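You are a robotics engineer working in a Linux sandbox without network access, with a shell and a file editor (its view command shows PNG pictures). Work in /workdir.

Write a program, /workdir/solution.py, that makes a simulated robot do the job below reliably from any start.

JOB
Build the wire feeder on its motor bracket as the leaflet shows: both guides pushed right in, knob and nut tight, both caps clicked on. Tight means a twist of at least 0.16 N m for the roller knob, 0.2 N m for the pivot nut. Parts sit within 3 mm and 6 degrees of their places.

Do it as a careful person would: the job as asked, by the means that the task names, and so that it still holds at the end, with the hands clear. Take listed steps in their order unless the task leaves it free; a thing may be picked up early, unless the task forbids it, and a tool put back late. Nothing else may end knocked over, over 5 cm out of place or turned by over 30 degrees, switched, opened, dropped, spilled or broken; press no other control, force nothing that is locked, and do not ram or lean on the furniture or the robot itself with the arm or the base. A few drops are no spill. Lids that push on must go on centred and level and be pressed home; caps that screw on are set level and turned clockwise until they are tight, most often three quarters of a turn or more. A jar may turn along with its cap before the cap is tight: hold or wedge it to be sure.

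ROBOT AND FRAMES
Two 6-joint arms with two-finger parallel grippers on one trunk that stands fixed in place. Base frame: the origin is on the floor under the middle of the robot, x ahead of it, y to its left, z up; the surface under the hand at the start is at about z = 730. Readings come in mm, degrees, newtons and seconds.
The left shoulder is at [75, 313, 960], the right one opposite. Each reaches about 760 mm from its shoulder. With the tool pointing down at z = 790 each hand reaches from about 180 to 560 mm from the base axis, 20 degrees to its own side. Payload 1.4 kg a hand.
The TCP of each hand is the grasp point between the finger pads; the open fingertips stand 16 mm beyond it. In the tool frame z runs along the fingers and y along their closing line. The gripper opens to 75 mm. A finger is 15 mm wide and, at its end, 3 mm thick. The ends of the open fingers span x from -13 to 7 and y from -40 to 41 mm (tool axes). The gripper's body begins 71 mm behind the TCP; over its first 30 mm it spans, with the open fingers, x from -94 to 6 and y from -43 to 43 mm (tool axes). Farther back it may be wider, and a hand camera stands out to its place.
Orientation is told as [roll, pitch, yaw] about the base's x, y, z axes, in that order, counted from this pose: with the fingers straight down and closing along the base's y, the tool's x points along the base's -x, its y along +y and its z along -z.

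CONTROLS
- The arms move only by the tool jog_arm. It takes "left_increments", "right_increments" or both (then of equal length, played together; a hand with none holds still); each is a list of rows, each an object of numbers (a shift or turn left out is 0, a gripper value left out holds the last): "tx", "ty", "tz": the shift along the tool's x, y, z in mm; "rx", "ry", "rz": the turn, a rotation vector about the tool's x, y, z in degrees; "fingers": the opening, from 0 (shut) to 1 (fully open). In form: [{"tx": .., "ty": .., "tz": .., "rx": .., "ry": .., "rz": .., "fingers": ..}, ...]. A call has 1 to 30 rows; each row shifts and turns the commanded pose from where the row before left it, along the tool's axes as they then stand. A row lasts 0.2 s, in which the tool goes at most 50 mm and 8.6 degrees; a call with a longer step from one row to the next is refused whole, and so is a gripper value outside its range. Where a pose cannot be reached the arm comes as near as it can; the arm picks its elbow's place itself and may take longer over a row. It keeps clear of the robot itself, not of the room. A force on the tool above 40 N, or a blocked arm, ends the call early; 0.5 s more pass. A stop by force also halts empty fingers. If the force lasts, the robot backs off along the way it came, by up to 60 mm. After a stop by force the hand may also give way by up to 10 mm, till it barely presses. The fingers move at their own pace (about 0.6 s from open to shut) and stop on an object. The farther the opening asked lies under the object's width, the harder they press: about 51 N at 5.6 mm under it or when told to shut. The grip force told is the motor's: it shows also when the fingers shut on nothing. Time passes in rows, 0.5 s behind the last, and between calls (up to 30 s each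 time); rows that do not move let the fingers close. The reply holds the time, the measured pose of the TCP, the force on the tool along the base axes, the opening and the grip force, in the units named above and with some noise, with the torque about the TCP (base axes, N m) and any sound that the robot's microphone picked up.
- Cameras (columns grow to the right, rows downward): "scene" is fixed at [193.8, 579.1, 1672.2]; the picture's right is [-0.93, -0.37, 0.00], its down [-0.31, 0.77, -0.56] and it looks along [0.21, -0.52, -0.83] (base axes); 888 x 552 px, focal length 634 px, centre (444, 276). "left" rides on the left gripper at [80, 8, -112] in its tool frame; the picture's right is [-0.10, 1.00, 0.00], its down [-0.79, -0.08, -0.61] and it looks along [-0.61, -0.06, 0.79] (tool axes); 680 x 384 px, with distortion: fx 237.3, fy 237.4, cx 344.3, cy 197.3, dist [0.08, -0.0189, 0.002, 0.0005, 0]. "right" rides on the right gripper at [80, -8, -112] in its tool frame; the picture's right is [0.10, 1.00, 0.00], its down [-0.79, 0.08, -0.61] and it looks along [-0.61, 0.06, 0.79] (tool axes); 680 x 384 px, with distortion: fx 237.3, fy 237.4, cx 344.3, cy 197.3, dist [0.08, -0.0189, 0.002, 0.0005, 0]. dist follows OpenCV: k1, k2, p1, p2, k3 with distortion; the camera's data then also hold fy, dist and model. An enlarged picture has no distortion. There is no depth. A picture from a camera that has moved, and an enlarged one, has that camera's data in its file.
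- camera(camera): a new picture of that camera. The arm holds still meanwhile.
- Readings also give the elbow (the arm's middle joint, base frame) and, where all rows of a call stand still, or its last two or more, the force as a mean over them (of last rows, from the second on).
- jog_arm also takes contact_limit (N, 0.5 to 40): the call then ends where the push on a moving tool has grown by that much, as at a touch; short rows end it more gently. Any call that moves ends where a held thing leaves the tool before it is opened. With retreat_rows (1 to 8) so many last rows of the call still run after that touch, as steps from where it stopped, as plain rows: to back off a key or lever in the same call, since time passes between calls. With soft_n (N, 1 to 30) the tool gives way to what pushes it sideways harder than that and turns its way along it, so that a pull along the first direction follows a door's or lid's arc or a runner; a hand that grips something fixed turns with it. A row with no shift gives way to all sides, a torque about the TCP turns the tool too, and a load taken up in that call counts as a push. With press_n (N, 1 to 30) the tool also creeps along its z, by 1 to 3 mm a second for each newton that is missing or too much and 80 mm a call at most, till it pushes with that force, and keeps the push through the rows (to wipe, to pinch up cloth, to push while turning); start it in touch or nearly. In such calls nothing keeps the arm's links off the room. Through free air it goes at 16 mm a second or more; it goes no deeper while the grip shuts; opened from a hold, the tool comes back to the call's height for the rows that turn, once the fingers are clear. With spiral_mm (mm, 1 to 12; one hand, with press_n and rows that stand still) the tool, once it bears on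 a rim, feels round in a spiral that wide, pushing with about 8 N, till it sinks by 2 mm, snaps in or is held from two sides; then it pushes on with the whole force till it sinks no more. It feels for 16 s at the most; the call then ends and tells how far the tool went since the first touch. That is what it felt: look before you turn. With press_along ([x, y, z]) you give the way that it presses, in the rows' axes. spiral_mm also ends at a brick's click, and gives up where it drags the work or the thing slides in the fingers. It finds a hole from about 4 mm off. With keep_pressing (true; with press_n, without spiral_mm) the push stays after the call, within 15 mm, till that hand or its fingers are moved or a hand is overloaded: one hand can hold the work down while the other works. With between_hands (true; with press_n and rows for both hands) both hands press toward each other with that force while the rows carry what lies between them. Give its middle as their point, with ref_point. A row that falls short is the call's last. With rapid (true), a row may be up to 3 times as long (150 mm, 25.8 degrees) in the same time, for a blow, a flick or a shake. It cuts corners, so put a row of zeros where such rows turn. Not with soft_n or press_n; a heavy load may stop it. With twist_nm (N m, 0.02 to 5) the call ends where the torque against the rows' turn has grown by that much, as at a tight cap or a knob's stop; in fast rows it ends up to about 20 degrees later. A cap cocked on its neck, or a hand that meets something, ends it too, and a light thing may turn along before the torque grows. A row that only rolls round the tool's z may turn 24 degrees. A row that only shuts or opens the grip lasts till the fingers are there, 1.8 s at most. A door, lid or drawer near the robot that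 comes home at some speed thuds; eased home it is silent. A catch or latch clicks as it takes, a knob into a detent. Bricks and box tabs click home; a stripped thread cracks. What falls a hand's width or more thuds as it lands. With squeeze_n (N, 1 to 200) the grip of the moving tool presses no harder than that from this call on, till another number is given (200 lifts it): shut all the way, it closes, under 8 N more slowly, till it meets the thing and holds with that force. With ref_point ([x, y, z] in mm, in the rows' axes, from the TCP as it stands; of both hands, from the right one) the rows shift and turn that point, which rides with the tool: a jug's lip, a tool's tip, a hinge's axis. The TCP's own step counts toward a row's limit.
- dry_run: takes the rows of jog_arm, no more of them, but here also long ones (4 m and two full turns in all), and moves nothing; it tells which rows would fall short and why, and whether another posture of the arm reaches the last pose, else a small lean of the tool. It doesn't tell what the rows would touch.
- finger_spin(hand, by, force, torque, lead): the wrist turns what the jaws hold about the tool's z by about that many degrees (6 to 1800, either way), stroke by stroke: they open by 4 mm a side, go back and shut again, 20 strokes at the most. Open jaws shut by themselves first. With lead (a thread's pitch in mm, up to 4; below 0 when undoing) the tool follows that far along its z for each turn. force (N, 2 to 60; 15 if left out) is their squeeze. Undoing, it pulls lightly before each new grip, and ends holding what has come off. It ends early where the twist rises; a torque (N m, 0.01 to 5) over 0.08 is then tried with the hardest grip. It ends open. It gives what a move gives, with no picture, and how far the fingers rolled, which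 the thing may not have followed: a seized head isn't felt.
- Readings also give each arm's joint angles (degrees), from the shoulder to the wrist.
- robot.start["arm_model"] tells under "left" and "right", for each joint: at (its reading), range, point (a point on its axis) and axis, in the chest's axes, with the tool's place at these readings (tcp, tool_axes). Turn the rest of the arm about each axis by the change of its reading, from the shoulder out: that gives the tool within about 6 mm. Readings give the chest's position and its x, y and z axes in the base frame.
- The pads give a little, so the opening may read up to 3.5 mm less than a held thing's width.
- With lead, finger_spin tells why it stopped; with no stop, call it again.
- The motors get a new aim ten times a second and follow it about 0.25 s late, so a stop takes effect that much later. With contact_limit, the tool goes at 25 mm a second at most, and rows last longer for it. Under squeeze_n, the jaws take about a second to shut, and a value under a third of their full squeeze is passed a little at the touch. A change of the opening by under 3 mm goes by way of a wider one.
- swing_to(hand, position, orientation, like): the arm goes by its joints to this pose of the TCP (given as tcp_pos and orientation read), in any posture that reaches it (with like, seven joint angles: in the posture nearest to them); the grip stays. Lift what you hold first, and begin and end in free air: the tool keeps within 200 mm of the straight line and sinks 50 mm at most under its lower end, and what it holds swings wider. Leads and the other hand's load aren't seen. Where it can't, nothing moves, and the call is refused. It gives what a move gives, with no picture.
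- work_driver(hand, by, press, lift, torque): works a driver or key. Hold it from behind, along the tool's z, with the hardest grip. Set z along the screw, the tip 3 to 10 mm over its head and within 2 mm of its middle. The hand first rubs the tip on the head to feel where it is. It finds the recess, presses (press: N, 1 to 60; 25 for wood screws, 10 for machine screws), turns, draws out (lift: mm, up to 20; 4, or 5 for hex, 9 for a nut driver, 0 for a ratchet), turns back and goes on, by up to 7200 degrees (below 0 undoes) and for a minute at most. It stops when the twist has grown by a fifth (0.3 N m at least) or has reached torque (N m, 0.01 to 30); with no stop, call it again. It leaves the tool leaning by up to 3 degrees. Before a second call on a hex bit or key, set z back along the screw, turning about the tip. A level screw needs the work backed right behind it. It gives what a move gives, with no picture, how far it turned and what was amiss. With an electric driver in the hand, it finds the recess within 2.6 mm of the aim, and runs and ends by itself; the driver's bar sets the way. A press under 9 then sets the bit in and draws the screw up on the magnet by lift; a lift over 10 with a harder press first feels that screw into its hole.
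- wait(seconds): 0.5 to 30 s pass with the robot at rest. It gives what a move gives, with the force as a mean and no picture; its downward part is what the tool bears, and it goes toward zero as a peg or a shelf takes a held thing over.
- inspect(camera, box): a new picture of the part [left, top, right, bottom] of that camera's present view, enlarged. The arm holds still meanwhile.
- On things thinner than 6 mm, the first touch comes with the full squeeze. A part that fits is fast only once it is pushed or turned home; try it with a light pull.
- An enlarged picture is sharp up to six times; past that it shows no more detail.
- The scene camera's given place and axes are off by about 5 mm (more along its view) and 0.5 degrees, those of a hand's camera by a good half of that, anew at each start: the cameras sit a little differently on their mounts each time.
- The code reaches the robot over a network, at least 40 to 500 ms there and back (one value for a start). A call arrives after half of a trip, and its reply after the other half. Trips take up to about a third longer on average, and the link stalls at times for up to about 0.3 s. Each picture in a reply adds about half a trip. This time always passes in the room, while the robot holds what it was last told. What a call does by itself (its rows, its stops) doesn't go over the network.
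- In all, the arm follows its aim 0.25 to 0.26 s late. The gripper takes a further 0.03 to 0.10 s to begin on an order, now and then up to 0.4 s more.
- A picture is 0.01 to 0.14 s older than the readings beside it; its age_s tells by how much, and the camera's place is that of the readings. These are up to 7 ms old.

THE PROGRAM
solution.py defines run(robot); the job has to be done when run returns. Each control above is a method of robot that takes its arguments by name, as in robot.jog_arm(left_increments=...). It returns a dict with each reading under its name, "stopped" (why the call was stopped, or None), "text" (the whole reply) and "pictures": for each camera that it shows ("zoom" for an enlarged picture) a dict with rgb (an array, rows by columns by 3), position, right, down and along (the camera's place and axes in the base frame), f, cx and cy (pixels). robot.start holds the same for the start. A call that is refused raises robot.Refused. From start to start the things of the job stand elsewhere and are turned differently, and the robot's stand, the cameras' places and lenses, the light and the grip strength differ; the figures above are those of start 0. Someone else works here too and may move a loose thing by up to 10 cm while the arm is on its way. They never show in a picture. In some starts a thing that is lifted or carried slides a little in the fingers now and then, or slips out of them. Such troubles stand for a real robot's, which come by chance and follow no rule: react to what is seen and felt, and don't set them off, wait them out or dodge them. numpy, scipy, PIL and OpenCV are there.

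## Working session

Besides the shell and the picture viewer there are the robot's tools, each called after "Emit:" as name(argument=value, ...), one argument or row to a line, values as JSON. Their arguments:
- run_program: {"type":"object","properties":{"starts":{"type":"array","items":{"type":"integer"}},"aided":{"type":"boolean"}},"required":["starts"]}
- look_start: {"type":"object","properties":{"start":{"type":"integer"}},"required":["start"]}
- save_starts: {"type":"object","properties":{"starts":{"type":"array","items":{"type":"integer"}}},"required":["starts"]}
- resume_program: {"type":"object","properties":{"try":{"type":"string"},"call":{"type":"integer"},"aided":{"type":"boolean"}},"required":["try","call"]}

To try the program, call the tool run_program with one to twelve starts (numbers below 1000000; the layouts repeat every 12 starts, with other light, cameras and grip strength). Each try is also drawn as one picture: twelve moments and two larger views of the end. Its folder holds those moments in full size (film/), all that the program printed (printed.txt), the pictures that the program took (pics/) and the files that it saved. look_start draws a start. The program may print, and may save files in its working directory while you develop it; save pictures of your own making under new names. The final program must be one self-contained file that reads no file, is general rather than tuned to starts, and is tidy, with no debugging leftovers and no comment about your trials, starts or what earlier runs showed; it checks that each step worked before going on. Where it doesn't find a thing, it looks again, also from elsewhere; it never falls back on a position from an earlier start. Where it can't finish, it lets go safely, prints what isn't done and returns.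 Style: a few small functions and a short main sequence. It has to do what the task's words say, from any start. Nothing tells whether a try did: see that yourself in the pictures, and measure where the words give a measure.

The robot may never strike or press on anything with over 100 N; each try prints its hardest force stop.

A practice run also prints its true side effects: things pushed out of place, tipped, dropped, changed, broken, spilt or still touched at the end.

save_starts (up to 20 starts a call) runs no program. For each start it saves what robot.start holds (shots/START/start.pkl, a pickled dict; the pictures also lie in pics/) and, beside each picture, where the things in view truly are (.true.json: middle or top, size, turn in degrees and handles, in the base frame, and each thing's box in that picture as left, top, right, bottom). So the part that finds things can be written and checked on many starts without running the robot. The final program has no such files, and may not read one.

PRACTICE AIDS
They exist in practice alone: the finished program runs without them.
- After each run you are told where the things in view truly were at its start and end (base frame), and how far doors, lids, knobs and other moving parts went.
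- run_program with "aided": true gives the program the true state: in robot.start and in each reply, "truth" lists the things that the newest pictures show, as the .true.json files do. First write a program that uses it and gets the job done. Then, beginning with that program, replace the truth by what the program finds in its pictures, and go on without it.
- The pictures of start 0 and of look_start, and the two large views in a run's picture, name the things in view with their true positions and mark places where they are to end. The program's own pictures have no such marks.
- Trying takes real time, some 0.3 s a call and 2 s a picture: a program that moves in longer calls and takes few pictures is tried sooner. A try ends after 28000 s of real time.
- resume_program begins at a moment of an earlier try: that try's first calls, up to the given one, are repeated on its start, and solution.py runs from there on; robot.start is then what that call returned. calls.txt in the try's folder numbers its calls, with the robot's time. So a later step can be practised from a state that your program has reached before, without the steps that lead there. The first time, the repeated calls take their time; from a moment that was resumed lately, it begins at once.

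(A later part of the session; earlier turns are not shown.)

```bash
cd /workdir/dev; cat src/40_* src/45_* src/50_*
```

```text
# ---------------------------------------------------------------------------------------------- the arms

DOWN = np.diag([-1.0, 1, -1, 1])
WRIST_TO_TCP = np.array([44, 0, 166.3])
UPPER_ARM, FOREARM, FOREARM_BEND, WRIST_LINK = 264, np.hypot(245, 60), np.arctan2(60, 245), 74
PLATFORM_MIDDLE, PLATFORM_HALF_SIZE = np.array([0, 0, 823]), np.array([130, 600, 29])
PLATFORM_MARGIN, SHOULDER_MARGIN = 44, 50
HAND_CORNERS = np.array([(x, side * y, z) for side in (-1, 1)
                         for x, y, z in ((0, 46, 4), (88, 8, -127), (-90, 55, -68), (-54, 0, -205), (4, 54, -58))])
JOINT_RANGES = np.array([[-100, 100], [-60, 115], [38, 170], [-85, 85], [-85, 85], [-115, 115]])
JOINT_STIFFNESS = np.radians([80, 80, 80, 20, 10, 10])


def tool_pose(root, joints):
    """The tool's pose, for one set of joint angles or many, of the arm that stands at `root`."""
    heading, shoulder, elbow, wrist, lean, roll = np.radians(np.nan_to_num(joints)).reshape(-1, 6).T
    pitch = shoulder + elbow + wrist - np.pi
    reach = (20j + UPPER_ARM * np.exp(1j * shoulder) + FOREARM * np.exp(1j * (shoulder + elbow - FOREARM_BEND))
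             - WRIST_LINK * np.exp(1j * pitch))
    poses = np.tile(HERE, (len(pitch), 1, 1))
    poses[:, :3, 3] = root + np.c_[reach.imag * np.cos(heading), reach.imag * np.sin(heading), reach.real]
    poses[:, :3, :3] = (Rotation.from_euler('ZYX', np.c_[heading, pitch, lean])
                        * Rotation.from_rotvec(np.outer(roll, Z))).as_matrix()
    return (poses @ DOWN @ shift(WRIST_TO_TCP)).reshape(*np.shape(joints)[:-1], 4, 4)


def joints_for(root, poses):
    """The joint angles for one tool pose or many; NaN where a pose is out of reach."""
    wrist = poses[..., :3, 3] - poses[..., :3, :3] @ WRIST_TO_TCP - root
    heading = np.arctan2(wrist[..., 1], wrist[..., 0])
    cos, sin = np.cos(heading)[..., None], np.sin(heading)[..., None]
    axes = poses[..., :3, :3] * [-1, 1, -1]
    ahead, aside = cos * axes[..., 0, :] + sin * axes[..., 1, :], cos * axes[..., 1, :] - sin * axes[..., 0, :]
    pitch = np.arctan2(ahead[..., 2], axes[..., 2, 2])
    out = np.hypot(wrist[..., 0], wrist[..., 1]) - 20 + WRIST_LINK * np.sin(pitch)
    up = wrist[..., 2] + WRIST_LINK * np.cos(pitch)
    with np.errstate(invalid='ignore'):
        bend = np.arccos((out ** 2 + up ** 2 - UPPER_ARM ** 2 - FOREARM ** 2) / (2 * UPPER_ARM * FOREARM))
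    shoulder = np.arctan2(out, up) - np.arctan2(FOREARM * np.sin(bend), UPPER_ARM + FOREARM * np.cos(bend))
    elbow = bend + FOREARM_BEND
    lean, roll = np.arcsin(np.clip(-aside[..., 2], -1, 1)), np.arctan2(aside[..., 0], aside[..., 1])
    return np.degrees(np.stack([heading, shoulder, elbow, pitch - shoulder - elbow + np.pi, lean, roll], -1))


def camera_pose(data):
    pose = shift(data['position'])
    pose[:3, :3] = Rotation.from_matrix(np.transpose([data['right'], data['down'], data['along']])).as_matrix()
    return pose


class Hand:
    """An arm with its gripper and camera. Its poses and joints are the readings, corrected by `offsets`."""

    def __init__(self, robot, name):
        self.robot, self.name, self.side = robot, name, 1 if name == 'left' else -1
        self.root = self.told_root = np.array([60.0, 300 * self.side, 960])
        self.offsets = np.zeros(6)
        self.friction = np.array([0.22, 0.85, 0.35, 0.4, 0.35, 0.35])
        self.held = None            # the pose, in the tool's frame, of the part between the fingers
        self.source = None          # the tool's pose when it took that part up
        self.bulk = HAND_POINTS     # points all over the hand and that part
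        self.barred = np.zeros((0, 6))  # the last postures that the arm would not take
        self.heard_snap = False
        self.lens = robot.start['pictures'][name]
        self.note(robot.start)
        self.ordered = self.motors
        self.mount = inv(self.pose) @ camera_pose(self.lens)

    def note(self, reply):
        told = {key: reply[f'{self.name}_{key}'] for key in ('tcp_pos', 'orientation', 'gripper_width')}
        axes = Rotation.from_euler('xyz', told['orientation'], degrees=True).as_rotvec(degrees=True)
        self.motors = joints_for(self.told_root, shift(told['tcp_pos']) @ turn(axes) @ DOWN)
        self.opening, self.reply = told['gripper_width'], reply
        self.heard_snap |= 'snap' in reply['text']

    @property
    def joints(self):
        return self.motors + self.offsets

    @property
    def pose(self):
        return tool_pose(self.root, self.joints)

    def leeway(self, poses):
        """What these tool poses leave to spare, in degrees or mm: to the joints' ends and to the robot itself."""
        motors = joints_for(self.root, poses) - self.offsets
        corners = placed(tool_pose(self.told_root, motors), HAND_CORNERS)
        spares = [motors - JOINT_RANGES[:, 0], JOINT_RANGES[:, 1] - motors,
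                  norm(np.maximum(np.abs(corners - PLATFORM_MIDDLE) - PLATFORM_HALF_SIZE, 0), axis=-1) - PLATFORM_MARGIN,
                  norm((corners - self.told_root)[..., :2], axis=-1) - SHOULDER_MARGIN,
                  norm(motors[..., None, :] - self.barred, axis=-1) - 5]
        return np.nan_to_num(np.concatenate(spares, -1).min(-1), nan=-90)

    def send(self, orders):
        """Leads the motors' aim through these joint angles, in as many rows as that takes."""
        aims = [self.ordered]
        for order in orders:
            step = to_step(inv(tool_pose(self.told_root, aims[-1])) @ tool_pose(self.told_root, order))
            aims += list(np.linspace(aims[-1], order, 2 + int(max(norm(step[:3]) / 46, norm(step[3:]) / 8.2)))[1:])
        for first in range(0, len(aims) - 1, 30):
            batch = aims[first:first + 31]
            steps = [to_step(inv(a) @ b) for a, b in itertools.pairwise(tool_pose(self.told_root, aim) for aim in batch)]
            rows = [dict(zip(('tx', 'ty', 'tz', 'rx', 'ry', 'rz'), step.tolist())) for step in steps]
            self.ordered = batch[-1]
            self.jog(rows)

    def jog(self, rows, **options):
        self.note(self.robot.jog_arm(**{f'{self.name}_increments': rows}, **options))
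        if 'out of reach' in self.reply['text']:
            self.barred = np.vstack([self.barred[-3:], self.ordered])
        elif not self.reply['stopped']:
            return
        self.ordered = self.motors
        raise Trouble(self.reply['stopped'] or f'the {self.name} hand fell short')

    def drive(self, path, force=None):
        """Follows a path of joint angles, aiming ahead by what friction and the wanted force (or cycle of forces) take.

        Moves through free air (with no force given) refine what is known of the friction and of the motors' aim.
        """
        ways = np.clip(np.diff([self.joints, *path], axis=0) * len(path) / 0.1, -1, 1)
        orders = path - self.offsets + ways * self.friction
        if force is not None:
            nudged = tool_pose(self.root, path[-1] + np.eye(6)) - tool_pose(self.root, path[-1])
            orders += np.resize(force, (len(path), 3)) @ np.degrees(nudged[:, :3, 3]).T / 1000 / JOINT_STIFFNESS
        self.send(np.clip(orders, *(JOINT_RANGES + [-2, 2]).T))
        if force is None:
            short = path[-1] - self.joints
            if norm((tool_pose(self.root, path[-1]) - self.pose)[:3, 3]) > 20:
                log('short', short)
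                self.relax()
                raise Trouble(f'something is in the way of the {self.name} hand')
            self.ordered = self.ordered - 0.45 * short
            self.friction = np.clip(self.friction + 0.1 * short.clip(-0.5, 0.5) * ways[-1], 0.1, 1.5)

    def follow(self, poses, force=None):
        poses = np.array(poses)
        within = self.leeway(poses) > -1.5
        if not within[-1]:
            raise Trouble(f'the {self.name} hand cannot reach that far')
        self.drive(joints_for(self.root, poses[within]), force)

    def move(self, pose, pace=25, force=None):
        """Goes straight to a pose, by `pace` mm a row."""
        start = self.pose
        step = to_step(inv(start) @ pose)
        shares = np.linspace(0, 1, 2 + int(max(norm(step[:3]) / pace, norm(step[3:]) / 6)))[1:]
        self.follow([start @ from_step(share * step) for share in shares], force)

    def home_in(self, pose):
        """Goes the last few mm to a pose, and again till the readings agree with it; eases off what it lands on."""
        above = np.inf
        for _ in range(3):
            self.move(pose, pace=5)
            log('at grip', to_step(inv(pose) @ self.pose))
            off = (self.pose - pose)[:3, 3]
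            if norm(off * [0.7, 0.7, 1]) < 1.2:
                return
            if 4 < off[2] and 4 < above < np.inf:
                raise Trouble('the fingers have landed on something')
            above = min(above, off[2])
        if above > 1.2:
            self.move(shift(above * Z) @ self.pose)

    def raised(self, pose, height=TABLE):
        """A pose above this one with the whole hand over `height`, leant and shifted as the arm's reach demands."""
        lowest = carry(pose, self.bulk)[:, 2].min()
        pose = shift(0, 0, max(0, height - lowest)) @ pose
        if self.leeway(pose) > 0:
            return pose
        inward = unit((self.root - pose[:3, 3]) * [1, 1, 0])
        amounts = sorted(itertools.product((0, 6, 12, 20, 40, 80), (0, 4, 8, 14, 22, 32, 45)), key=sum)
        options = np.array([shift(back * way) @ about(pose[:3, 3], turn(np.cross(Z, way), lean)) @ pose
                            for back, lean in amounts for way in (inward, X)])
        options[:, 2, 3] += np.maximum(max(height, lowest) - placed(options, self.bulk)[..., 2].min(-1), 0)
        return options[np.argmax(np.minimum(self.leeway(options), 0))]

    def travel(self, pose, height=TABLE + 125):
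        """Goes to a pose by way of the given height: straight up, across by the joints, and straight down."""
        up, down = self.raised(self.pose, height), self.raised(pose, height)
        ends = joints_for(self.root, np.array([self.pose, up, down, pose]))
        across = np.linspace(ends[1], ends[2], 2 + int(norm(ends[2] - ends[1]) / 8))
        across = [self.raised(tool_pose(self.root, joints), height - 5) for joints in across]
        rise, descent = ([low @ from_step(share * to_step(inv(low) @ high)) for share in (0.08, 0.3, 0.65)]
                         if norm(high - low) > 5 else [] for low, high in ((self.pose, up), (pose, down)))
        self.follow(rise + across + descent[::-1] + [pose])

    def lift(self, by):
        self.move(self.raised(shift(by * Z) @ self.pose), pace=12)

    def open_to(self, width):
        self.jog([{'fingers': float(np.clip(width / 75, 0, 1))}])

    def shut(self, squeeze=200):
        self.jog([{'fingers': 0}], squeeze_n=squeeze)

    def relax(self):
        """Takes the push off whatever the tool bears on."""
        self.send([self.motors])

    def let_go(self):
        self.relax()
        self.held, self.bulk = None, HAND_POINTS
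        self.open_to(self.opening + 10)

    def snap(self, points, margin):
        """A picture that shows these points and `margin` mm round them, as large as it can."""
        camera, lens = self.pose @ self.mount, self.lens
        seen = carry(inv(camera), points)
        seen = np.vstack([seen + margin * side for side in (X, -X, Y, -Y)])
        rays = np.clip(seen / np.maximum(seen[:, 2:], 1), [-1.3, -0.8, 1], [1.3, 0.8, 1])
        matrix = np.array([[lens['f'], 0, lens['cx']], [0, lens['fy'], lens['cy']], [0, 0, 1]])
        pixels = cv2.projectPoints(rays, np.zeros(3), np.zeros(3), matrix, np.array(lens['dist']))[0][:, 0]
        whole = np.array(lens['rgb'].shape[1::-1])
        half = whole / 2 * np.clip(np.max(np.ptp(pixels, axis=0) / whole), 1 / 6, 1)
        middle = np.clip((pixels.min(0) + pixels.max(0)) / 2, half, whole - half)
        reply = self.robot.inspect(camera=self.name, box=[*(middle - half).tolist(), *(middle + half).tolist()])
        return Picture(reply['pictures']['zoom'], camera, fingers_shape(self.opening).at(self.pose))


def finger_points(section, spacing, opening, stroke=0):
    """Points over both faces of both fingers between one cross-section and the next, as they open by `stroke`."""
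    low, high = finger_sections(opening)[section:section + 2] + np.outer([0, 0.5, 0, 0.5], stroke * Y)
    rows = np.linspace(low, high, 1 + int(abs(high[0, 2] - low[0, 2]) / spacing))
    points = np.vstack([np.linspace(row[:2], row[2:], 2 + int(np.ptp(row[:, 0]) / spacing)).reshape(-1, 3) for row in rows])
    return np.vstack([points, points * [1, -1, 1]])


BODY_POINTS = np.vstack([finger_points(1, 19, 20, 25), list(itertools.product((-94, -44, 6), (-45, 0, 45), (-71, -100))),
                         list(itertools.product((74, 102), (-22, 22), (-108, -134)))])
HAND_POINTS = np.vstack([BODY_POINTS, [(0, -40, 16), (0, 40, 16)]])
CAMERA_PLACE = np.array([80.0, 0, -112])
SIGHT_POINTS = np.linspace((10, 0, -2), (50, 0, -65), 9)
# ---------------------------------------------------------------------------------------------- the table top

class Ground:
    """A map of how high the table, the boards and their cradles stand; NaN where none of them has been seen."""
    CELL, CORNER = 2.0, np.array([100, -700])

    def __init__(self):
        self.levels = np.full((350, 700), np.nan)
        self.places = np.dstack([np.moveaxis(np.indices(self.levels.shape), 0, 2) * self.CELL + self.CORNER,
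                                 np.full(self.levels.shape, TABLE + 10)])
        self.filled = self.unseen = self.room = self.boards = self.tops = np.zeros(self.levels.shape)

    def learn(self, picture, colours):
        grey = np.log(picture.rgb[..., 1] + 6)
        size = picture.scale_on_table()
        bumps = np.abs(cv2.GaussianBlur(grey, (0, 0), 0.5 * size) - cv2.GaussianBlur(grey, (0, 0), 1.2 * size)) > 0.035
        wood = ndimage.minimum_filter(colours == WOOD, 3 + int(2 * size))
        inner = ndimage.minimum_filter(colours == GREEN, int(7 * size)) & ~ndimage.maximum_filter(wood, int(20 * size))
        cradles = ndimage.maximum_filter(bumps & inner, int(4 * size))
        levels = np.select([cradles, colours == GREEN, wood], [23, 10, 0], np.nan)
        seen = carry(inv(picture.camera), self.places)
        pixels = picture.project(seen)
        shown = picture.shows(pixels) & (norm(seen, axis=2) < 520)
        found = levels[tuple(pixels[shown].round().astype(int).T[::-1])]
        self.levels[shown] = np.where(np.isnan(found), self.levels[shown], found)
        self.unseen, nearest = ndimage.distance_transform_edt(np.isnan(self.levels), self.CELL, return_indices=True)
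        self.filled = self.levels[tuple(nearest)]
        self.room = sum(ndimage.distance_transform_edt((self.filled == level) & (self.unseen < 9), self.CELL)
                        for level in (0, 10))
        self.boards = ndimage.minimum_filter(np.minimum(self.filled, 10), 5)
        self.tops = self.filled + np.clip(2 * self.unseen - 40, 0, 200) * (self.places[..., 0] > 590)

    def under(self, points, layer):
        """What a layer of the map holds under these points."""
        cells = np.clip((points[..., :2] - self.CORNER) / self.CELL + 0.5, 0, np.subtract(layer.shape, 1)).astype(int)
        return layer[cells[..., 0], cells[..., 1]]
# ---------------------------------------------------------------------------------------------- the bench

PLATE = np.array([(x, y, z) for x in (-55, 55) for y in (-58, 58) for z in (66, 85)], float)


class Bench:
    """What is known of the work: the hands, the bracket with all that is on it, and the loose parts."""

    def __init__(self, robot):
        self.hands = [Hand(robot, 'left'), Hand(robot, 'right')]
        self.busy = self.hands[0]
        self.parts, self.mounted = leaflet(), []
        self.bare_bracket, self.bracket = bracket_shape(), None
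        self.ground = Ground()

    def assembly(self, but=None):
        return self.bare_bracket + joined(part.shape.plain().at(part.seat) for part in self.mounted if part is not but)

    def loose(self):
        return [part for part in self.parts if part not in self.mounted]

    def obstacles(self, but=None):
        loose = [part.shape.plain().at(part.pose) for part in self.loose() if part.pose is not None and part is not but]
        return joined([self.assembly().plain().at(self.bracket), *loose])

    def make_way_for(self, hand):
        self.busy = hand
        for other in self.hands:
            if other is not hand:
                park(other)


def park(hand):
    place = hand.raised(shift(230, 440 * hand.side, 960) @ turn(Z, 40 * hand.side) @ DOWN)
    if norm(hand.pose[:3, 3] - place[:3, 3]) > 30:
        hand.travel(place)


def calibrate_mount(hand):
    """Finds where the camera sits on the hand, from how it sees the open fingers."""
    edges = finger_edges(hand.opening)
    picture = hand.snap(carry(hand.pose, edges.edges[:, 0]), 5)
    picture.cover = Shape()
    guesses = [hand.pose @ shift(x, 0, -x) for x in (0, -3, 3)]
    tool, quality, _ = best_fit(edges, guesses, picture, 10, (6, 6, 6, 0.001, 0.001, 0.001))
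    log('mount', hand.name, to_step(inv(hand.pose) @ tool), quality)
    if quality > 0.4:
        hand.mount = inv(tool) @ picture.camera


def spot_bracket(shape, picture):
    """The bracket's likeliest pose in a wide picture, and how well it fits there."""
    scale = picture.scale_on_table()
    dark = (colour_map(picture, Shape()) == GREY) & (picture.rgb.mean(2) < 110)
    near, far = (cv2.blur(dark.astype(np.float32), (int(span * scale),) * 2) for span in (130, 260))
    score, best = near - 0.7 * far, (HERE, 0.0)
    for _ in range(3):
        pixel = cv2.minMaxLoc(score)[3]
        cv2.circle(score, pixel, int(60 * scale), -1, -1)
        place = picture.on_level(np.array(pixel), TABLE + 35) - 35 * Z
        guesses = [shift(place) @ turn(Z, heading) for heading in range(0, 360, 5)]
        fit = best_fit(shape, guesses, picture, 45, (15, 15, 15, 5, 5, 5), grain=2.5, tries=6)
        best = max(best, fit[:2], key=lambda fit: fit[1])
        if best[1] > 0.55:
            break
    return best


def find_bracket(bench):
    for ahead, hand in itertools.product((340, 270, 420), bench.hands):
        bench.make_way_for(hand)
        hand.travel(hand.raised(shift(ahead, 80 * hand.side, 950) @ turn(Y, -15) @ DOWN, TABLE + 165), TABLE + 165)
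        area = [(ahead + x, y * hand.side, TABLE + 50) for x in (-60, 260) for y in (-220, 200)]
        pose, quality = spot_bracket(bench.assembly(), hand.snap(area, 0))
        log('spot', pose[:3, 3], quality)
        if quality > 0.45:
            bench.bracket = pose
            return
    raise Trouble('the bracket is not to be found')


def see_bracket(bench, hand, cover=Shape(), slack=6):
    """Finds the bracket near where it was, and else further off."""
    best = HERE, 0.0
    for slack, headings in ((slack, [0]), (max(slack, 40), range(-21, 22, 3))):
        picture = hand.snap(carry(bench.bracket, PLATE), slack)
        guesses = [bench.bracket @ turn(Z, heading) for heading in headings]
        fit = best_fit(bench.assembly(), guesses, picture, slack, (9, 9, 9, 3, 3, 3), cover, grain=1 + slack / 40)
        best = max(best, fit[:2], key=lambda fit: fit[1])
        if best[1] > 0.55:
            break
    pose, quality = best
    log('bracket', hand.name, to_step(inv(bench.bracket) @ pose), quality)
    if quality < 0.38:
        raise Trouble('the bracket is not where it was')
    bench.bracket = pose
    for part in bench.mounted:
        if not part.round:
            see_swing(bench, part, picture, cover)


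def swing_of(part):
    """How far the arm or the lever stands turned on its post, counterclockwise."""
    return to_step(inv(part.home) @ part.seat)[5]


def see_swing(bench, part, picture, cover):
    """Finds how the arm or the lever sits on its post, and moves the seats on it along."""
    cover = cover + bench.assembly(but=part).at(bench.bracket)
    guesses = [bench.bracket @ part.home @ turn(Z, angle) for angle in [swing_of(part), *np.arange(-9, 5, 1.5)]]
    pose, quality, _ = best_fit(part.shape, guesses, picture, 1, (1, 1, 1, 0.5, 0.5, 3), cover)
    log('swing', part.name, to_step(inv(bench.bracket @ part.home) @ pose), quality)
    if quality > 0.35:
        for other in bench.parts:
            if other is part or other.rides == part.name:
                other.seat = inv(bench.bracket) @ pose @ inv(part.home) @ other.home


def bracket_views(hand, bracket, count):
    """Tool poses from which the camera sees the bracket, in postures as unlike each other as can be."""
    top = carry(bracket, 70 * Z)
    heading = np.degrees(np.arctan2(top[1] - 300 * hand.side, top[0] - 60))
    poses = np.array([shift(top) @ turn(Z, heading) @ turn(Y, -lean) @ turn(X, aside) @ turn(Z, roll) @ DOWN @ shift(back)
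                      for lean in (0, 15, -15, 30) for aside in (0, -15, 15) for roll in (0, -80, 80)
                      for back in ((-20, 0, -95), (90, 0, -110))])
    poses = poses[(hand.leeway(poses) > 5) & [carry(pose, HAND_POINTS)[:, 2].min() > TABLE + 125 for pose in poses]]
    joints, chosen = joints_for(hand.root, poses) * [2, 2, 1, 1, 2, 1], [0]
    while len(chosen) < count:
        chosen.append(norm(joints[:, None] - joints[chosen], axis=2).min(1).argmax())
    return poses[[0] + sorted(chosen[1:], key=lambda k: joints[k, 5])]


def fit_offsets(bench, sightings):
    """Finds the arms' offsets with which all sightings agree on one level bracket, and the tips stay near their readings."""
    def level(place):
        return shift(place[0], place[1], TABLE) @ turn(Z, place[2])

    def misfits(values):
        errors = dict(zip(bench.hands, values[3:].reshape(2, 9)))
        gaps = [error / [15, 8, 6, 1, 1, 1, 4, 3, 4] for error in errors.values()]
        for hand, motors, seen in sightings:
            tool = tool_pose(hand.told_root + errors[hand][:3], motors + errors[hand][3:])
            gaps.append(to_step(inv(level(values) @ shift(70 * Z)) @ tool @ seen @ shift(70 * Z)) * [1, 1, 1, 3, 3, 3])
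            gaps.append((tool - tool_pose(hand.told_root, motors))[:3, 3] / 25)
        return np.concatenate(gaps)

    heading = np.degrees(np.arctan2(bench.bracket[1, 0], bench.bracket[0, 0]))
    found = least_squares(misfits, np.r_[bench.bracket[:2, 3], heading, np.zeros(18)], loss='soft_l1', f_scale=2)
    bench.bracket = level(found.x)
    for hand, error in zip(bench.hands, found.x[3:].reshape(2, 9)):
        hand.root, hand.offsets = hand.told_root + error[:3], error[3:]
    log('offsets', found.x, found.fun[18:].reshape(-1, 9)[:, :6].std(0))


def calibrate(bench):
    sightings = []
    for hand in bench.hands:
        bench.make_way_for(hand)
        for view in bracket_views(hand, bench.bracket, 6):
            first = all(other is not hand for other, *_ in sightings)
            hand.travel(hand.raised(view, TABLE + 165) if first else view)
            if first:
                calibrate_mount(hand)
            see_bracket(bench, hand, slack=45 if first else 20)
            sightings.append((hand, hand.motors, inv(hand.pose) @ bench.bracket))
            fit_offsets(bench, sightings)
```

```bash
cd /workdir/dev; cat src/55_* src/60_*
```

```text
# ---------------------------------------------------------------------------------------------- finding the parts

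DOUBTFUL, SURE = 0.2, 0.45


def identify(bench, hand, suspects, place, floor):
    """Looks closely at a blob and notes the suspect that fits it best, unless that fitted better elsewhere."""
    cover, best = bench.assembly().at(bench.bracket), (None, None, DOUBTFUL)
    for large in (False, True):
        group = [part for part in suspects if (part.size > 70) == large]
        if group and best[2] < 0.55:
            picture = hand.snap([place], 95 if large else 38)
            colours = colour_map(picture, cover)
            fits = [(part, *recognise(part, picture, colours, cover, place, floor)) for part in group]
            log('blob', place, [(part.name, round(float(sure), 2)) for part, _, sure in fits])
            best = max(best, *fits, key=lambda fit: fit[2])
    part, pose, sure = best
    if part and sure > part.sure:
        part.pose, part.sure = pose, sure


def search(bench, hand, area, crowding):
    """Maps an area of the table and looks in it for the parts that are not surely known."""
    picture = hand.snap(area, 0)
    colours = colour_map(picture, bench.assembly().at(bench.bracket))
    bench.ground.learn(picture, colours)
    for colour, place, _ in blobs(picture, colours, crowding):
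        suspects = [part for part in bench.loose() if part.colour == colour]
        known = joined(part.shape.plain().at(part.pose) for part in bench.loose()
                       if part.sure > SURE and colour in (GREY, part.colour))
        on_table = bench.ground.under(place, bench.ground.unseen) < 22
        if on_table and known.distance(place, 20) > 12 and any(part.sure < SURE for part in suspects):
            identify(bench, hand, suspects, place, TABLE + 5)


def survey(bench, wanted=None, crowding=0.6):
    """Searches the whole table, or till the wanted part is found."""
    for hand in bench.hands[::-1]:
        bench.make_way_for(hand)
        hand.open_to(75)
        for ahead, lean, near, far in ((230, 0, 150, 350), (380, 5, 320, 520), (490, 18, 480, 690)):
            hand.travel(hand.raised(shift(ahead, 240 * hand.side, 945) @ turn(Y, -lean) @ DOWN, TABLE))
            for span in ((-50, 270), (230, 550)):
                search(bench, hand, [(x, y * hand.side, TABLE + 10) for x in (near, far) for y in span], crowding)
                if wanted and wanted.sure > SURE:
                    return


def viewpoints(bench, place, distance):
    """Hands and tool poses from which a place can be seen: the nearer hand first, and each from several sides."""
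    for hand in sorted(bench.hands, key=lambda hand: norm(place - hand.root)):
        heading = np.degrees(np.arctan2(*(place - hand.root)[1::-1]))
        for roll in (0, 75, -75):
            poses = np.array([shift(place) @ turn(Z, heading) @ turn(Y, -lean) @ turn(Z, roll) @ DOWN
                              @ shift(0.45 * distance - 30, 0, -distance) for lean in (0, 15, -15, 30, 40)])
            for pose in poses[hand.leeway(poses) > 1][:1]:
                yield hand, hand.raised(pose, TABLE + 125)


def find_again(bench, part):
    """Looks for a part round where it was last, from several sides, and then all over the table."""
    if part.pose is not None:
        place = carry(part.pose, part.middle) * [1, 1, 0] + TABLE * Z
        for hand, pose in itertools.islice(viewpoints(bench, place, 200), 4):
            bench.make_way_for(hand)
            hand.travel(pose)
            hand.open_to(75)
            search(bench, hand, place + 130 * spokes(8), 0.7)
            if part.sure > SURE:
                return
    survey(bench, part, crowding=1.1)
    if not part.sure:
        raise Trouble(f'the {part.name} is not to be found')


def see_loose(bench, hand, part):
    """Measures a loose part anew from close by, with the ground round it."""
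    picture = hand.snap(carry(part.pose, part.corners), 20)
    cover = bench.obstacles(but=part)
    colours = colour_map(picture, cover)
    bench.ground.learn(picture, colours)
    lowest = carry(part.pose, part.corners)[:, 2].min()
    floor = lowest if lowest > TABLE + 50 else TABLE + 5
    pose, sure = recognise(part, picture, colours, cover, carry(part.pose, part.mark), floor, [part.pose])
    log('loose', part.name, pose[:3, 3], pose[:3, 2], 'moved', pose[:3, 3] - part.pose[:3, 3], sure)
    if sure < max(DOUBTFUL, part.sure / 2):
        part.sure = 0
        raise Trouble(f'the {part.name} is not where it was')
    part.pose, part.sure = pose, sure


def see_held(hand, part, cover=Shape(), on_post=False):
    """Measures how the part sits between the fingers: near where it is thought to be, and else further off."""
    if hand.opening < part.width - 5:
        raise Trouble(f'the {part.name} has slipped out')
    frame = hand.pose @ spun(hand.held, Y)
    spin = inv(frame) @ hand.pose @ hand.held
    near = (0, -6, 6) if on_post else (0, -6, 6, -12, 12, -18, 18)
    pose, quality, evidence = frame, 0.0, 0.0
    for slack, tilts, spins in ((4, near, [0]), (10, range(-60, 61, 6), range(-24, 25, 3))):
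        picture = hand.snap(carry(frame @ spin, part.corners), slack + 2)
        guesses = [hand.pose @ about(11 * Z, turn(Y, tilt)) @ inv(hand.pose) @ frame @ turn(Z, angle)
                   for tilt in tilts for angle in ([0] if part.round else spins)]
        fit = best_fit(part.shape.at(spin), guesses, picture, slack, (4, 1, 4, 1.5, 5, 0.001 if part.round else 5), cover)
        log('held', part.name, (inv(hand.pose) @ fit[0])[:3, 3], to_step(inv(frame) @ fit[0]), *fit[1:])
        if fit[1] > (0.4 if on_post else 0.27) and fit[2] > 1.3 * evidence:
            pose, quality, evidence = fit
        if on_post or quality > 0.5:
            break
    if not (quality or on_post):
        raise Trouble(f'the {part.name} is not to be seen between the fingers')
    hand.held = inv(hand.pose) @ pose @ spin
    hand.bulk = np.vstack([HAND_POINTS, carry(hand.held, part.corners)])


def see_on_post(bench, hand, part, heights):
    """How high over its seat the part sits on its post, looked for near these heights; None if it is not seen there.

    An arm or lever that has come to lie askew on the bracket counts as a loose part again.
    """
    see_bracket(bench, hand, part.shape.at(bench.bracket @ part.seat @ shift(heights[0] * Z)))
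    seat = bench.bracket @ part.seat
    swings = [0] if part.round else sorted(range(-24, 25, 3), key=abs)
    guesses = np.array([seat @ shift(height * Z) @ turn(Z, angle) @ turn(Y, droop)
                        for height in heights for angle in swings for droop in (0, -6, 6)[:len(swings)]])
    picture = hand.snap(np.vstack(placed(guesses, part.corners)), 6)
    doubt = (0.7, 0.7, 3, 2, 2, 0.001 if part.round else 4)
    pose, quality, _ = best_fit(part.shape, guesses, picture, 2, doubt, bench.assembly().at(bench.bracket))
    off = to_step(inv(seat) @ pose)
    log('seated', part.name, off, quality)
    if quality > 0.42 and norm(off[:2]) < 3 and norm(off[3:5]) < 4 + off[2] and abs(off[5]) < part.play:
        return off[2]
    if quality > 0.42 and not part.round:
        part.pose, part.sure = pose, quality
    return None


def height_on_post(bench, part):
    """The same for a part that was let go or lost near its seat, looked for from several sides if need be."""
    seat = bench.bracket @ part.seat
    heights, views = np.arange(0, part.travel, 2.5), viewpoints(bench, carry(seat, part.middle), 80)
    for hand, pose in [(bench.busy, None), *itertools.islice(views, 3)]:
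        if part.sure or part.pose is None or norm((part.pose - seat)[:3, 3]) > part.travel + 25:
            break
        if pose is not None:
            bench.make_way_for(hand)
            hand.travel(pose)
        if pose is not None or not part.round:
            hand.open_to(60)
        near = pose is not None or norm((hand.pose - seat)[:3, 3]) < 100
        if near and (height := see_on_post(bench, hand, part, heights)) is not None:
            return height
    return None
# ---------------------------------------------------------------------------------------------- choosing grips

SPINS = np.array([turn(Z, spin) for spin in range(0, 360, 15)])
STOPOVER_COST = 14


@functools.cache
def grips(part, hold):
    """Tool poses in the part's frame, by spin about the hold and by tilt and place of the pads, and their costs.

    A grip costs the more, the shorter the line that the pads hold, and if the fingers hide a long part's far end.
    A grip on a second hold is so safe that it takes something off the cost of the stopover.
    """
    poses = np.array([shift(point) @ turn(Y, tilt) @ DOWN @ shift(0, 0, -depth) for tilt in np.arange(-180, 180, 7.5)
                      for point in np.linspace(*hold.ends, 5)[1:-1] for depth in (11, 13)])
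    x, _, z = np.moveaxis(placed(inv(poses), np.linspace(*hold.ends, 20)), -1, 0)
    held = np.clip(np.minimum(np.minimum(16 - z, 6 - x), (x - z + 21) * 0.7) / 4, 0, 1).mean(-1)
    tools = hold.frame @ SPINS[:, None] @ poses
    points = np.vstack([finger_points(0, 4, hold.width + 3, 8), BODY_POINTS])
    free = np.array([part.shape.distance(placed(row, points), 2).min(-1) > 1 for row in tools[:1 if part.round else None]])
    free = free & ((np.abs(SPINS[:, :1, 0]) > 0.99) | (not hold.flat))
    hidden = fingers_shape(hold.width).hides(placed(inv(tools), 0.7 * part.middle[None]).reshape(-1, 3), CAMERA_PLACE)
    extra = 8 * hidden.reshape(free.shape) if hold is part.holds[0] else -8
    return tools, np.where(free, 1.2 / (held + 0.01) ** 2, np.inf) + extra


def levelled(part, pose):
    """The pose with its y level, as far as the part is round or the fingers roll it that way as they shut."""
    if part.round:
        return spun(pose, np.cross(Z, pose[:3, 2]))
    if part.height and abs(pose[2, 1]) < 0.42:
        return pose @ about(part.middle, turn(X, -np.degrees(np.arctan(pose[2, 1] / pose[2, 2]))))
    return pose


def reach_costs(hand, tools, opening, stroke, clearance):
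    """What it costs to have the tool at each of these poses; infinite where it is out of reach or hits something."""
    costs = np.full(tools.shape[:-2], np.inf)
    able = (tools[..., 2, 2] < -0.55) & (np.abs(tools[..., 2, 1]) < 0.3)
    able[able] = hand.leeway(tools[able]) > 2
    tools = tools[able]
    total = (np.degrees(np.arccos(-tools[:, 2, 2].clip(-1, 1))) / 25) ** 2 + (tools[:, 2, 1] / 0.15) ** 2
    total += (16 / (hand.leeway(tools) + 3)) ** 2 + (60 / joints_for(hand.root, tools)[:, 2]) ** 3
    for points, least, ample in ((finger_points(0, 5, opening, stroke), 0.7, 5), (BODY_POINTS, 3, 15), (SIGHT_POINTS, 0, 5)):
        gap = clearance(placed(tools, points), ample).min(-1).clip(0)
        total += np.where(gap < least, np.inf, 6 * (1 - gap / ample) ** 2)
    costs[able] = total
    return costs


def table_costs(bench, hand, part, pose, tools, obstacles):
    """What each grip costs where the part lies on the table in this pose. The map is too rough to rule one out."""
    corners, tools = carry(pose, part.corners), pose @ tools
    floor, table = corners[:, 2].min(), np.min(corners[:, 2] - bench.ground.under(corners, bench.ground.boards))
    costs = reach_costs(hand, tools, part.width, 12,
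                        lambda points, limit: np.minimum(obstacles.distance(points, limit), 2 * (points[..., 2] - floor + 1)))
    able = np.isfinite(costs)
    points = placed(tools[able], np.vstack([finger_points(0, 8, part.width + 8, 8), BODY_POINTS]))
    sunk = table + bench.ground.under(points, bench.ground.tops) - points[..., 2]
    costs[able] += 4 * np.clip(sunk.max(-1), 0, 8)
    return costs


def ways_up(part):
    """How the part can sit on its seat: as it is and, if it fits either way up, turned over."""
    return [HERE, shift(part.height * Z) @ turn(X, 180)][:2 if part.height else 1]


def seat_costs(bench, hand, part, tools):
    """What each grip costs on each of the part's seats, which the hand must also be able to come up to."""
    poses = np.array([bench.bracket @ part.seat @ way_up @ tools for way_up in ways_up(part)])
    before = shift(bench.bracket[:3, :3] @ part.seat[:3, 2] * (part.travel + 10) + 5 * Z) @ poses
    costs = reach_costs(hand, poses, part.holds[0].width, 6, bench.assembly().at(bench.bracket).distance)
    return np.where(hand.leeway(before) > 1, costs, np.inf)


def any_spin(part, costs):
    return costs.min(0, keepdims=True) if part.round else costs


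def free_spots(bench):
    """The roomiest places on the table to the left, in the middle and to the right, within easy reach."""
    ground = bench.ground
    for aside in (200, 0, -200):
        merit = np.minimum(ground.room, 70) - norm((ground.places[..., :2] - [370, aside]) / [25, 30], axis=2) ** 2
        cell = np.unravel_index(merit.argmax(), merit.shape)
        if ground.room[cell] > 25:
            yield np.array([*ground.places[cell][:2], TABLE + ground.filled[cell]])


class Routes:
    """The ways in which a part can get to its seat: in one grip, or laid down and taken anew in between."""

    def __init__(self, bench, part):
        self.bench, self.part = bench, part
        self.tools, self.prices = (np.concatenate(each, 1) for each in zip(*(grips(part, hold) for hold in part.holds)))
        self.holds = np.repeat(part.holds, self.prices.shape[1] // len(part.holds))
        self.direct = np.array([any_spin(part, seat_costs(bench, hand, part, self.tools).min(0)) for hand in bench.hands])
        self.direct[..., self.holds != part.holds[0]] = np.inf

    def resting_places(self):
        """Groups of poses on free spots: first one at rest, then those from which the part topples into it."""
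        part, ground, obstacles = self.part, self.bench.ground, self.bench.obstacles(but=self.part)
        rests = [levelled(part, rest) for rest in resting_turns(part)]
        upright = min(rests[0][2, 2], abs(part.pose[2, 2]) if part.height else part.pose[2, 2])
        rests = [rest for rest in rests if rest[2, 2] > upright - 0.1]
        for spot, rest, heading in itertools.product(free_spots(self.bench), rests, range(0, 360, 30)):
            leans = (0, -20, 20) if part.size < 40 and rest[2, 2] > -0.9 else [0]
            poses = [laid(part, turn(Z, heading) @ turn(Y, lean) @ rest, spot) for lean in leans]
            corners = carry(poses[0], part.corners)
            level = np.all(ground.under(corners, ground.filled) == spot[2] - TABLE)
            if level and ground.under(corners, ground.room).min() > 10 and obstacles.distance(corners, 12).min() > 10:
                yield poses

    def stopovers(self):
        """Poses in which the part may be let go, the cost of the way on from each, and that from each grip."""
        bench, part = self.bench, self.part
        groups, obstacles = [[part.pose], *self.resting_places()], bench.obstacles(but=part)
        poses, sizes = np.vstack(groups), [len(group) for group in groups]
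        at_rest = np.repeat(np.cumsum(sizes) - sizes, sizes)
        costs = np.array([[any_spin(part, table_costs(bench, hand, part, pose, self.tools, obstacles))
                           for hand in bench.hands] for pose in poses])
        onward = self.direct
        for _ in range(4):
            remaining = (costs + self.prices + onward).min((1, 2, 3))[at_rest] + STOPOVER_COST
            onward = np.minimum(self.direct, (costs.T + remaining).T.min(0))
        return poses, remaining, onward

    def first_grip(self, *favoured):
        """The hand and the grip that begin the cheapest way. What has been tried before costs more."""
        bench, part = self.bench, self.part
        part.pose = levelled(part, part.pose)
        costs = np.array([table_costs(bench, hand, part, part.pose, self.tools, bench.obstacles(but=part)) + self.prices
                          for hand in bench.hands])
        for hand, tool, weight in part.tried + list(favoured):
            unlike = norm((part.pose @ self.tools - tool) * [1, 1, 1, 0.005], axis=(-2, -1))
            costs[bench.hands.index(hand)] += weight * np.maximum(1 - unlike, 0)
        totals = costs + self.direct
        if totals.min() > costs.min() + 4 + STOPOVER_COST:
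            totals = costs + self.stopovers[2]
        which, *grip = np.unravel_index(totals.argmin(), totals.shape)
        log('plan', part.name, totals.min(), 'direct', (costs + self.direct).min(), 'here', costs.min(), which, 'spin', grip[0] * 15, 'tilt', grip[1] % 288 // 6 * 7.5 - 180, grip[1] % 6, 'hold', grip[1] // 288)
        if np.isinf(totals.min()):
            part.sure = 0
            raise Trouble(f'neither hand can take the {part.name} as it lies')
        part.hold = self.holds[grip[1]]
        return bench.hands[which], self.tools[tuple(grip)]

    def best_seat(self, hand):
        """The pose on its seat to which the held part is best brought, and what that costs."""
        spins = SPINS if self.part.round else SPINS[:1]
        costs = seat_costs(self.bench, hand, self.part, spins @ inv(hand.held))
        if self.part.torque:
            costs += 2 * sum(np.isinf(np.roll(costs, steps, 1)) for steps in range(1, 9))
        way_up, spin = np.unravel_index(costs.argmin(), costs.shape)
        return ways_up(self.part)[way_up] @ spins[spin], costs.min() if self.part.hold is self.holds[0] else np.inf

    def best_stopover(self, hand):
        """The tool's pose in which the held part is best laid down."""
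        poses, remaining, _ = self.stopovers
        spins, obstacles = SPINS if self.part.round else SPINS[:1], self.bench.obstacles(but=self.part)
        costs = np.array([table_costs(self.bench, hand, self.part, pose, spins @ inv(hand.held) @ shift(-2 * Z), obstacles)
                          for pose in poses]) + np.minimum(remaining, 200)[:, None]
        if np.isinf(costs.min()):
            return hand.source
        which, spin = np.unravel_index(costs.argmin(), costs.shape)
        log('stopover', poses[which][:3, 3], poses[which][:3, 2], costs.min(), remaining[which])
        return poses[which] @ spins[spin] @ inv(hand.held)
```

```bash
cd /workdir/dev; cat src/70_* src/80_* src/90_*
```

```text
# ---------------------------------------------------------------------------------------------- handling the parts

SEARCH = np.array([(0, 0), (0.8, 0), (-0.8, 0), (1.6, 0), (-1.6, 0), (0, 1), (0, -1), (2.5, 0), (-2.5, 0)])
TWISTS = (0, 2.5, -2.5, 5, -5)


def hover_over(bench, part, routes):
    """Brings a hand over the part, looking and choosing anew till the choice holds. Returns the hand and its grip."""
    hand, grip = routes.first_grip()
    for stubborn in (8, 16, 32, 64):
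        chosen, tool = hand, part.pose @ grip
        part.tried.append((hand, tool, 4))
        bench.make_way_for(hand)
        hand.travel(hand.raised(shift(65 * Z) @ tool))
        hand.open_to(part.width + 12)
        see_loose(bench, hand, part)
        hand, grip = routes.first_grip((hand, tool, -stubborn))
        if hand is chosen and norm(to_step(inv(tool) @ part.pose @ grip)) < 30:
            return hand, grip
    raise Trouble(f'the {part.name} looks different from every side')


def close_on(hand, part):
    """Shuts the fingers on the part that lies between them, which centres it and sets it square to them."""
    frame = part.hold.frame @ shift(part.hold.ends.mean(0))
    hold = inv(hand.pose) @ part.pose @ frame
    hand.shut()
    log('closed', hand.opening, hand.reply[hand.name + '_gripper_force'])
    if not -4 < hand.opening - part.width < 1.5:
        hand.open_to(part.width + 12)
        raise Trouble(f'the fingers missed the {part.name}')
    hand.held = aimed(shift(-hold[:3, 3] * Y) @ hold, Z, hold[:3, 2] * [1, 0, 1]) @ inv(frame)
    part.sure = 0


def pick(bench, hand, part, grip):
    """Takes up the part that the hand hovers over."""
    tool = part.pose @ grip
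    hand.move(hand.raised(shift(25 * Z) @ tool), pace=12)
    picture = hand.snap(carry(part.pose, part.corners), 8)
    pose, quality, _ = settle(part, part.pose, picture, 5, bench.obstacles(but=part))
    change = carry(pose, part.hold.middle) - carry(part.pose, part.hold.middle)
    log('near', change, quality)
    if quality < 0.3 or norm(change) > 8:
        raise Trouble(f'the {part.name} has moved')
    hand.move(shift(change + 5 * Z) @ tool, pace=6)
    hand.home_in(shift(change) @ tool)
    part.pose, hand.source = pose, shift(change) @ tool
    close_on(hand, part)
    hand.lift(35)
    see_held(hand, part)


def release(hand, part):
    part.pose = hand.pose @ hand.held
    hand.let_go()
    hand.lift(28)


def lay_down(hand, part, tool):
    hand.travel(hand.raised(shift(12 * Z) @ tool))
    hand.move(shift(-3 * Z) @ tool, pace=3, force=np.zeros(3))
    release(hand, part)


def free_hand(bench, part):
    """Ends a hold that came to nothing: a part that is well on its post stays there, another goes back on the table."""
    hand, seat = bench.busy, bench.bracket @ part.seat
    if hand.held is not None:
        *aside, height = carry(inv(seat) @ hand.pose @ hand.held, part.hold.middle) - part.hold.middle
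        if hand.opening < part.width - 5 or norm(aside) < 4 and -5 < height < 2.5 + part.round * part.travel / 2:
            release(hand, part)
        else:
            if norm(aside) < 25 and -5 < height < part.travel + 8:
                hand.move(shift(seat[:3, 2] * (part.travel + 10 - height)) @ hand.pose, pace=3, force=np.zeros(3))
            lay_down(hand, part, Routes(bench, part).best_stopover(hand))


def off_seat(bench, hand, part, goal, on_post):
    """How far the held part's leading end is beside its seat's axis, and how high over its seat."""
    see_bracket(bench, hand, part.shape.at(hand.pose @ hand.held))
    see_held(hand, part, bench.assembly().at(bench.bracket), on_post)
    nose = part.corners[:, 2].min() * Z
    off = inv(bench.bracket @ part.seat) @ hand.pose @ hand.held @ inv(goal)
    *aside, height = carry(off, nose) - nose
    log('off', np.array(aside), height, to_step(off)[3:], hand.reply[hand.name + '_force'])
    if on_post and (angle_between(off[:3, 2], Z) > 10 or angle_between(bench.bracket[:3, 2], Z) > 5):
        raise Trouble(f'the {part.name} sits askew')
    return np.array(aside), height


def insert(bench, hand, part, goal):
    """Feeds the held part onto its seat, looking after each step.

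    Where it misses, it backs off and tries beside that; where it binds, it is wiggled, and then turned a little.
    """
    home = 7.5 if part.torque else 3 if part.clicks else 0.8
    held, last, stuck, misses, jams = hand.held, np.inf, 0, 0, 0
    for _ in range(80):
        aside, height = off_seat(bench, hand, part, goal, last < part.travel - 3)
        stuck = stuck + 1 if abs(last - height) < 1 and height < part.travel + 3 else 0
        last, entered, seat = height, height < part.travel - 3, bench.bracket @ part.seat
        if stuck > (0 if height < home else 1 if height < 2 else 3 if height < 4.5 else 9):
            return
        worked_loose = angle_between(held[:3, 2], hand.held[:3, 2]) > 20
        if worked_loose or misses == len(SEARCH) or jams == (2 if part.round else len(TWISTS)):
            break
        beside, twisted = SEARCH[misses] @ (inv(seat) @ spun(seat, hand.pose[:3, 1]))[:2, :2].T, turn(Z, TWISTS[jams])
        force = np.r_[np.clip(0.5 * stuck * (beside - aside), -2, 2), -(1.2 + 0.8 * seat[2, 2]) * stuck]
        step, pace = 5 if height < part.travel + 6 else height - part.travel - 3, 2.5
        if stuck > 3:
            step, force, last = -3, np.zeros(3), height + 9
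            misses, jams = misses + (not entered), jams + entered
        elif stuck > 1 and entered:
            force, pace = force + 2.5 * spokes(8), 0.33
        elif part.travel + 1 < height < part.travel + 6 and norm(aside - beside) > 1.5:
            step, last = height - part.travel - 2.5, np.inf
        target = seat @ shift(*beside, max(height - step, -1.5)) @ twisted @ goal @ inv(hand.held)
        hand.move(target, pace, force @ seat[:3, :3].T if min(height, height - step) < part.travel + 2 else None)
    raise Trouble(f'the {part.name} does not go on')


def press(bench, hand, part, goal):
    """Presses a cap harder and harder; tells whether it was heard to snap on, or else is seen to be right down."""
    for force in range(6, 28, 3):
        if not hand.heard_snap:
            hand.move(hand.pose, force=-force * Z)
            log('press', force)
    return hand.heard_snap or off_seat(bench, hand, part, goal, True)[1] < 0.8


def put_on(bench, hand, part, goal):
    """Brings the held part home, or starts it on its thread, and lets it go."""
    hand.heard_snap = False
    insert(bench, hand, part, goal)
    if part.clicks:
        part.fast = press(bench, hand, part, goal)
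    if part.torque:
        hand.follow(swing(bench, hand, part, hand.pose, -1), force=-2 * Z)
    release(hand, part)


def fetch(bench, part):
    """Takes the loose part, and either puts it on or lays it down so that it can be taken better."""
    if not part.sure:
        find_again(bench, part)
    routes = Routes(bench, part)
    hand, grip = hover_over(bench, part, routes)
    pick(bench, hand, part, grip)
    goal, cost = routes.best_seat(hand)
    log('seat cost', cost)
    if np.isinf(cost):
        lay_down(hand, part, routes.best_stopover(hand))
    else:
        hand.travel(bench.bracket @ part.seat @ shift((part.travel + 10) * Z) @ goal @ inv(hand.held))
        put_on(bench, hand, part, goal)


def reach_for(bench, hand, part, grip, height):
    """Brings the open fingers over a part that is on its post."""
    bench.make_way_for(hand)
    hand.travel(hand.raised(shift(25 * Z) @ bench.bracket @ part.seat @ shift(height * Z) @ grip))
    hand.open_to(part.width + 12)


def straddle(bench, hand, part, grip, height):
    """Sets the open fingers round a part that is on its post; returns its height as it is seen now."""
    height = see_on_post(bench, hand, part, [height])
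    if height is None:
        raise Trouble(f'the {part.name} is not to be seen on its post')
    part.pose = bench.bracket @ part.seat @ shift(height * Z)
    hand.home_in(part.pose @ grip)
    return height


def post_grip(bench, part):
    """The hand and the grip with which the part is best held on its post, and can be turned there the farthest."""
    part.hold = part.holds[0]
    tools, prices = grips(part, part.hold)
    costs = np.array([seat_costs(bench, hand, part, tools)[0] for hand in bench.hands]) + prices
    merits = np.sum(1 / (costs + 5), 1) if part.torque else -costs.min(1)
    which, grip = np.unravel_index(merits.argmax(), merits.shape)
    return bench.hands[which], tools[costs[which, :, grip].argmin(), grip]


def push_home(bench, part, height):
    """Grips a part anew that is on its post but not home, and brings it there."""
    hand, grip = post_grip(bench, part)
    reach_for(bench, hand, part, grip, height)
    straddle(bench, hand, part, grip, height)
    close_on(hand, part)
    put_on(bench, hand, part, HERE)
# ---------------------------------------------------------------------------------------------- the knob and the nut

def swing(bench, hand, part, tool, way):
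    """The tool poses, 7.5 degrees apart, through which the hand can turn about the part's seat from this one."""
    axis = bench.bracket @ part.seat
    poses = np.array([axis @ turn(Z, way * angle) @ inv(axis) @ tool for angle in np.arange(0, 230, 7.5)])
    obstacles = bench.assembly().at(bench.bracket)
    free = np.isfinite(reach_costs(hand, shift(3 * Z) @ poses, part.width, 8, obstacles.distance))
    return poses[:1 + np.argmin(np.r_[free[1:], False])]


def twist(hand):
    """The clockwise twist of the tool beyond the wrist's friction, from the told torque and the last joint's lag."""
    lag = (hand.motors - hand.ordered)[5]
    return (hand.reply[f'{hand.name}_torque'][2] + lag * JOINT_STIFFNESS[5]) / 2 - 0.1


def wind_up(bench, part, height, way):
    """Brings a hand over the part, turned as far as it goes against the given way. Returns the hand and its grip."""
    hand, grip = post_grip(bench, part)
    seat = bench.bracket @ part.seat
    grip = inv(seat) @ swing(bench, hand, part, seat @ grip, -way)[-1]
    reach_for(bench, hand, part, grip, height)
    return hand, grip


def tighten(hand, part, stroke):
    """Makes a stroke step by step; tells whether the part resisted with well over its torque."""
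    excess = []
    for pose in stroke[1:]:
        hand.follow([pose], force=-Z)
        excess.append(max(0, twist(hand) - part.torque))
        log('tighten', twist(hand), hand.reply[f'{hand.name}_torque'][2], hand.opening, hand.pose[2, 3] - pose[2, 3])
        if hand.opening < part.width - 4:
            break
        if sum(excess[-6:]) > 0.4:
            return True
    return False


def swung_under(bench, part):
    """The part that this one will clamp, if it has swung out of line."""
    for other in bench.mounted:
        if other.name == part.clamps and abs(swing_of(other)) > (1.6 if part.fast else 1.2):
            return other
    return None


def screw(bench, part, height):
    """Runs a part that sits on its thread down, stroke by stroke, and tightens it."""
    hand, grip = wind_up(bench, part, height, -1)
    stiff = False
    for _ in range(30):
        height = straddle(bench, hand, part, grip, height)
        if swung_under(bench, part):
            return hand.lift(28)
        stroke = swing(bench, hand, part, hand.pose, -1)
        if height > 1.8 and not stiff:
            hand.shut(25)
            hand.follow(stroke, force=-2 * Z)
            stiff = twist(hand) > part.torque
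            log('stroke', len(stroke), twist(hand), hand.opening)
        else:
            hand.shut()
            part.fast = tighten(hand, part, stroke)
        hand.relax()
        hand.open_to(part.width + 12)
        if part.fast:
            return hand.lift(28)
        hand.follow(stroke[norm(stroke - hand.pose, axis=1)[:, 1].argmin()::-1])
    raise Trouble(f'the {part.name} does not get tight')


def undo(bench, part, height):
    """Loosens a tight part by one stroke."""
    hand, grip = wind_up(bench, part, height, 1)
    straddle(bench, hand, part, grip, height)
    close_on(hand, part)
    part.fast = False
    hand.follow(swing(bench, hand, part, hand.pose, 1), force=np.zeros(3))
    release(hand, part)


def straighten(bench, arm):
    """Swings the pressure arm to where the bearing and the lever have room, by closing the fingers on its fork."""
    tips = np.array([shift(92, 0, 21) @ spin @ turn(Y, tilt) @ DOWN @ shift(-16 * Z)
                     for spin in SPINS[::12] for tilt in range(-45, 46, 15)])
    obstacles = bench.assembly(but=arm).at(bench.bracket)
    costs = [reach_costs(hand, bench.bracket @ arm.home @ tips, 14, 34, obstacles.distance) for hand in bench.hands]
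    which, tip = np.unravel_index(np.argmin(costs), np.shape(costs))
    hand = bench.hands[which]
    bench.make_way_for(hand)
    hand.travel(shift(25 * Z) @ bench.bracket @ arm.home @ tips[tip])
    for _ in range(6):
        hand.open_to(48)
        see_bracket(bench, hand)
        log('straighten', swing_of(arm))
        if abs(swing_of(arm)) < 0.8:
            return hand.lift(25)
        hand.home_in(bench.bracket @ arm.home @ tips[tip])
        hand.shut(7)
    hand.open_to(48)
    raise Trouble(f'the {arm.name} does not swing back')
# ---------------------------------------------------------------------------------------------- the job

def advance(bench, part):
    """Looks how far the part has got and takes the next step with it; tells whether it is mounted as it should be."""
    free_hand(bench, part)
    height = height_on_post(bench, part)
    swung = swung_under(bench, part)
    if height is None and part.fast:
        raise Trouble(f'the {part.name} is not to be seen on its post')
    if height is None:
        fetch(bench, part)
    elif swung and (part.fast or height < 0.6) or part.torque and part.fast and height > 2.5:
        undo(bench, part, height)
    elif swung:
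        straighten(bench, swung)
    elif part.torque and not part.fast:
        screw(bench, part, height)
    elif height > (2.5 if part.fast else 1.5) or part.clicks and not part.fast:
        push_home(bench, part, height)
    else:
        return True
    return False


def persist(step, *arguments, tries=4):
    """Repeats a step until it neither reports trouble nor asks to go on; tells whether it came to that."""
    for _ in range(tries):
        try:
            checkpoint(getattr(arguments[-1], 'name', ''), arguments[0])
            if step(*arguments) is not False:
                return True
        except Trouble as trouble:
            log('TROUBLE', trouble)
            print(f'Trying again: {trouble}.')
    return False


def mount(bench, part):
    if part in bench.mounted:
        bench.mounted.remove(part)
        part.pose = bench.bracket @ part.seat
    if not persist(advance, bench, part, tries=25):
        persist(free_hand, bench, part)
        return False
    bench.mounted.append(part)
    return True


def run(robot):
    bench = Bench(robot)
    guides = bench.parts[:2]    # nothing holds them in, so they are looked at once more at the end
    if all(persist(step, bench) for step in (find_bracket, calibrate, survey)):
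        for part in bench.parts + guides:
            if not mount(bench, part):
                break
    persist(park, bench.busy)
    missing = [part.name for part in bench.loose()]
    print(f'Not done: {", ".join(missing)}.' if missing else 'The wire feeder is built.')
```

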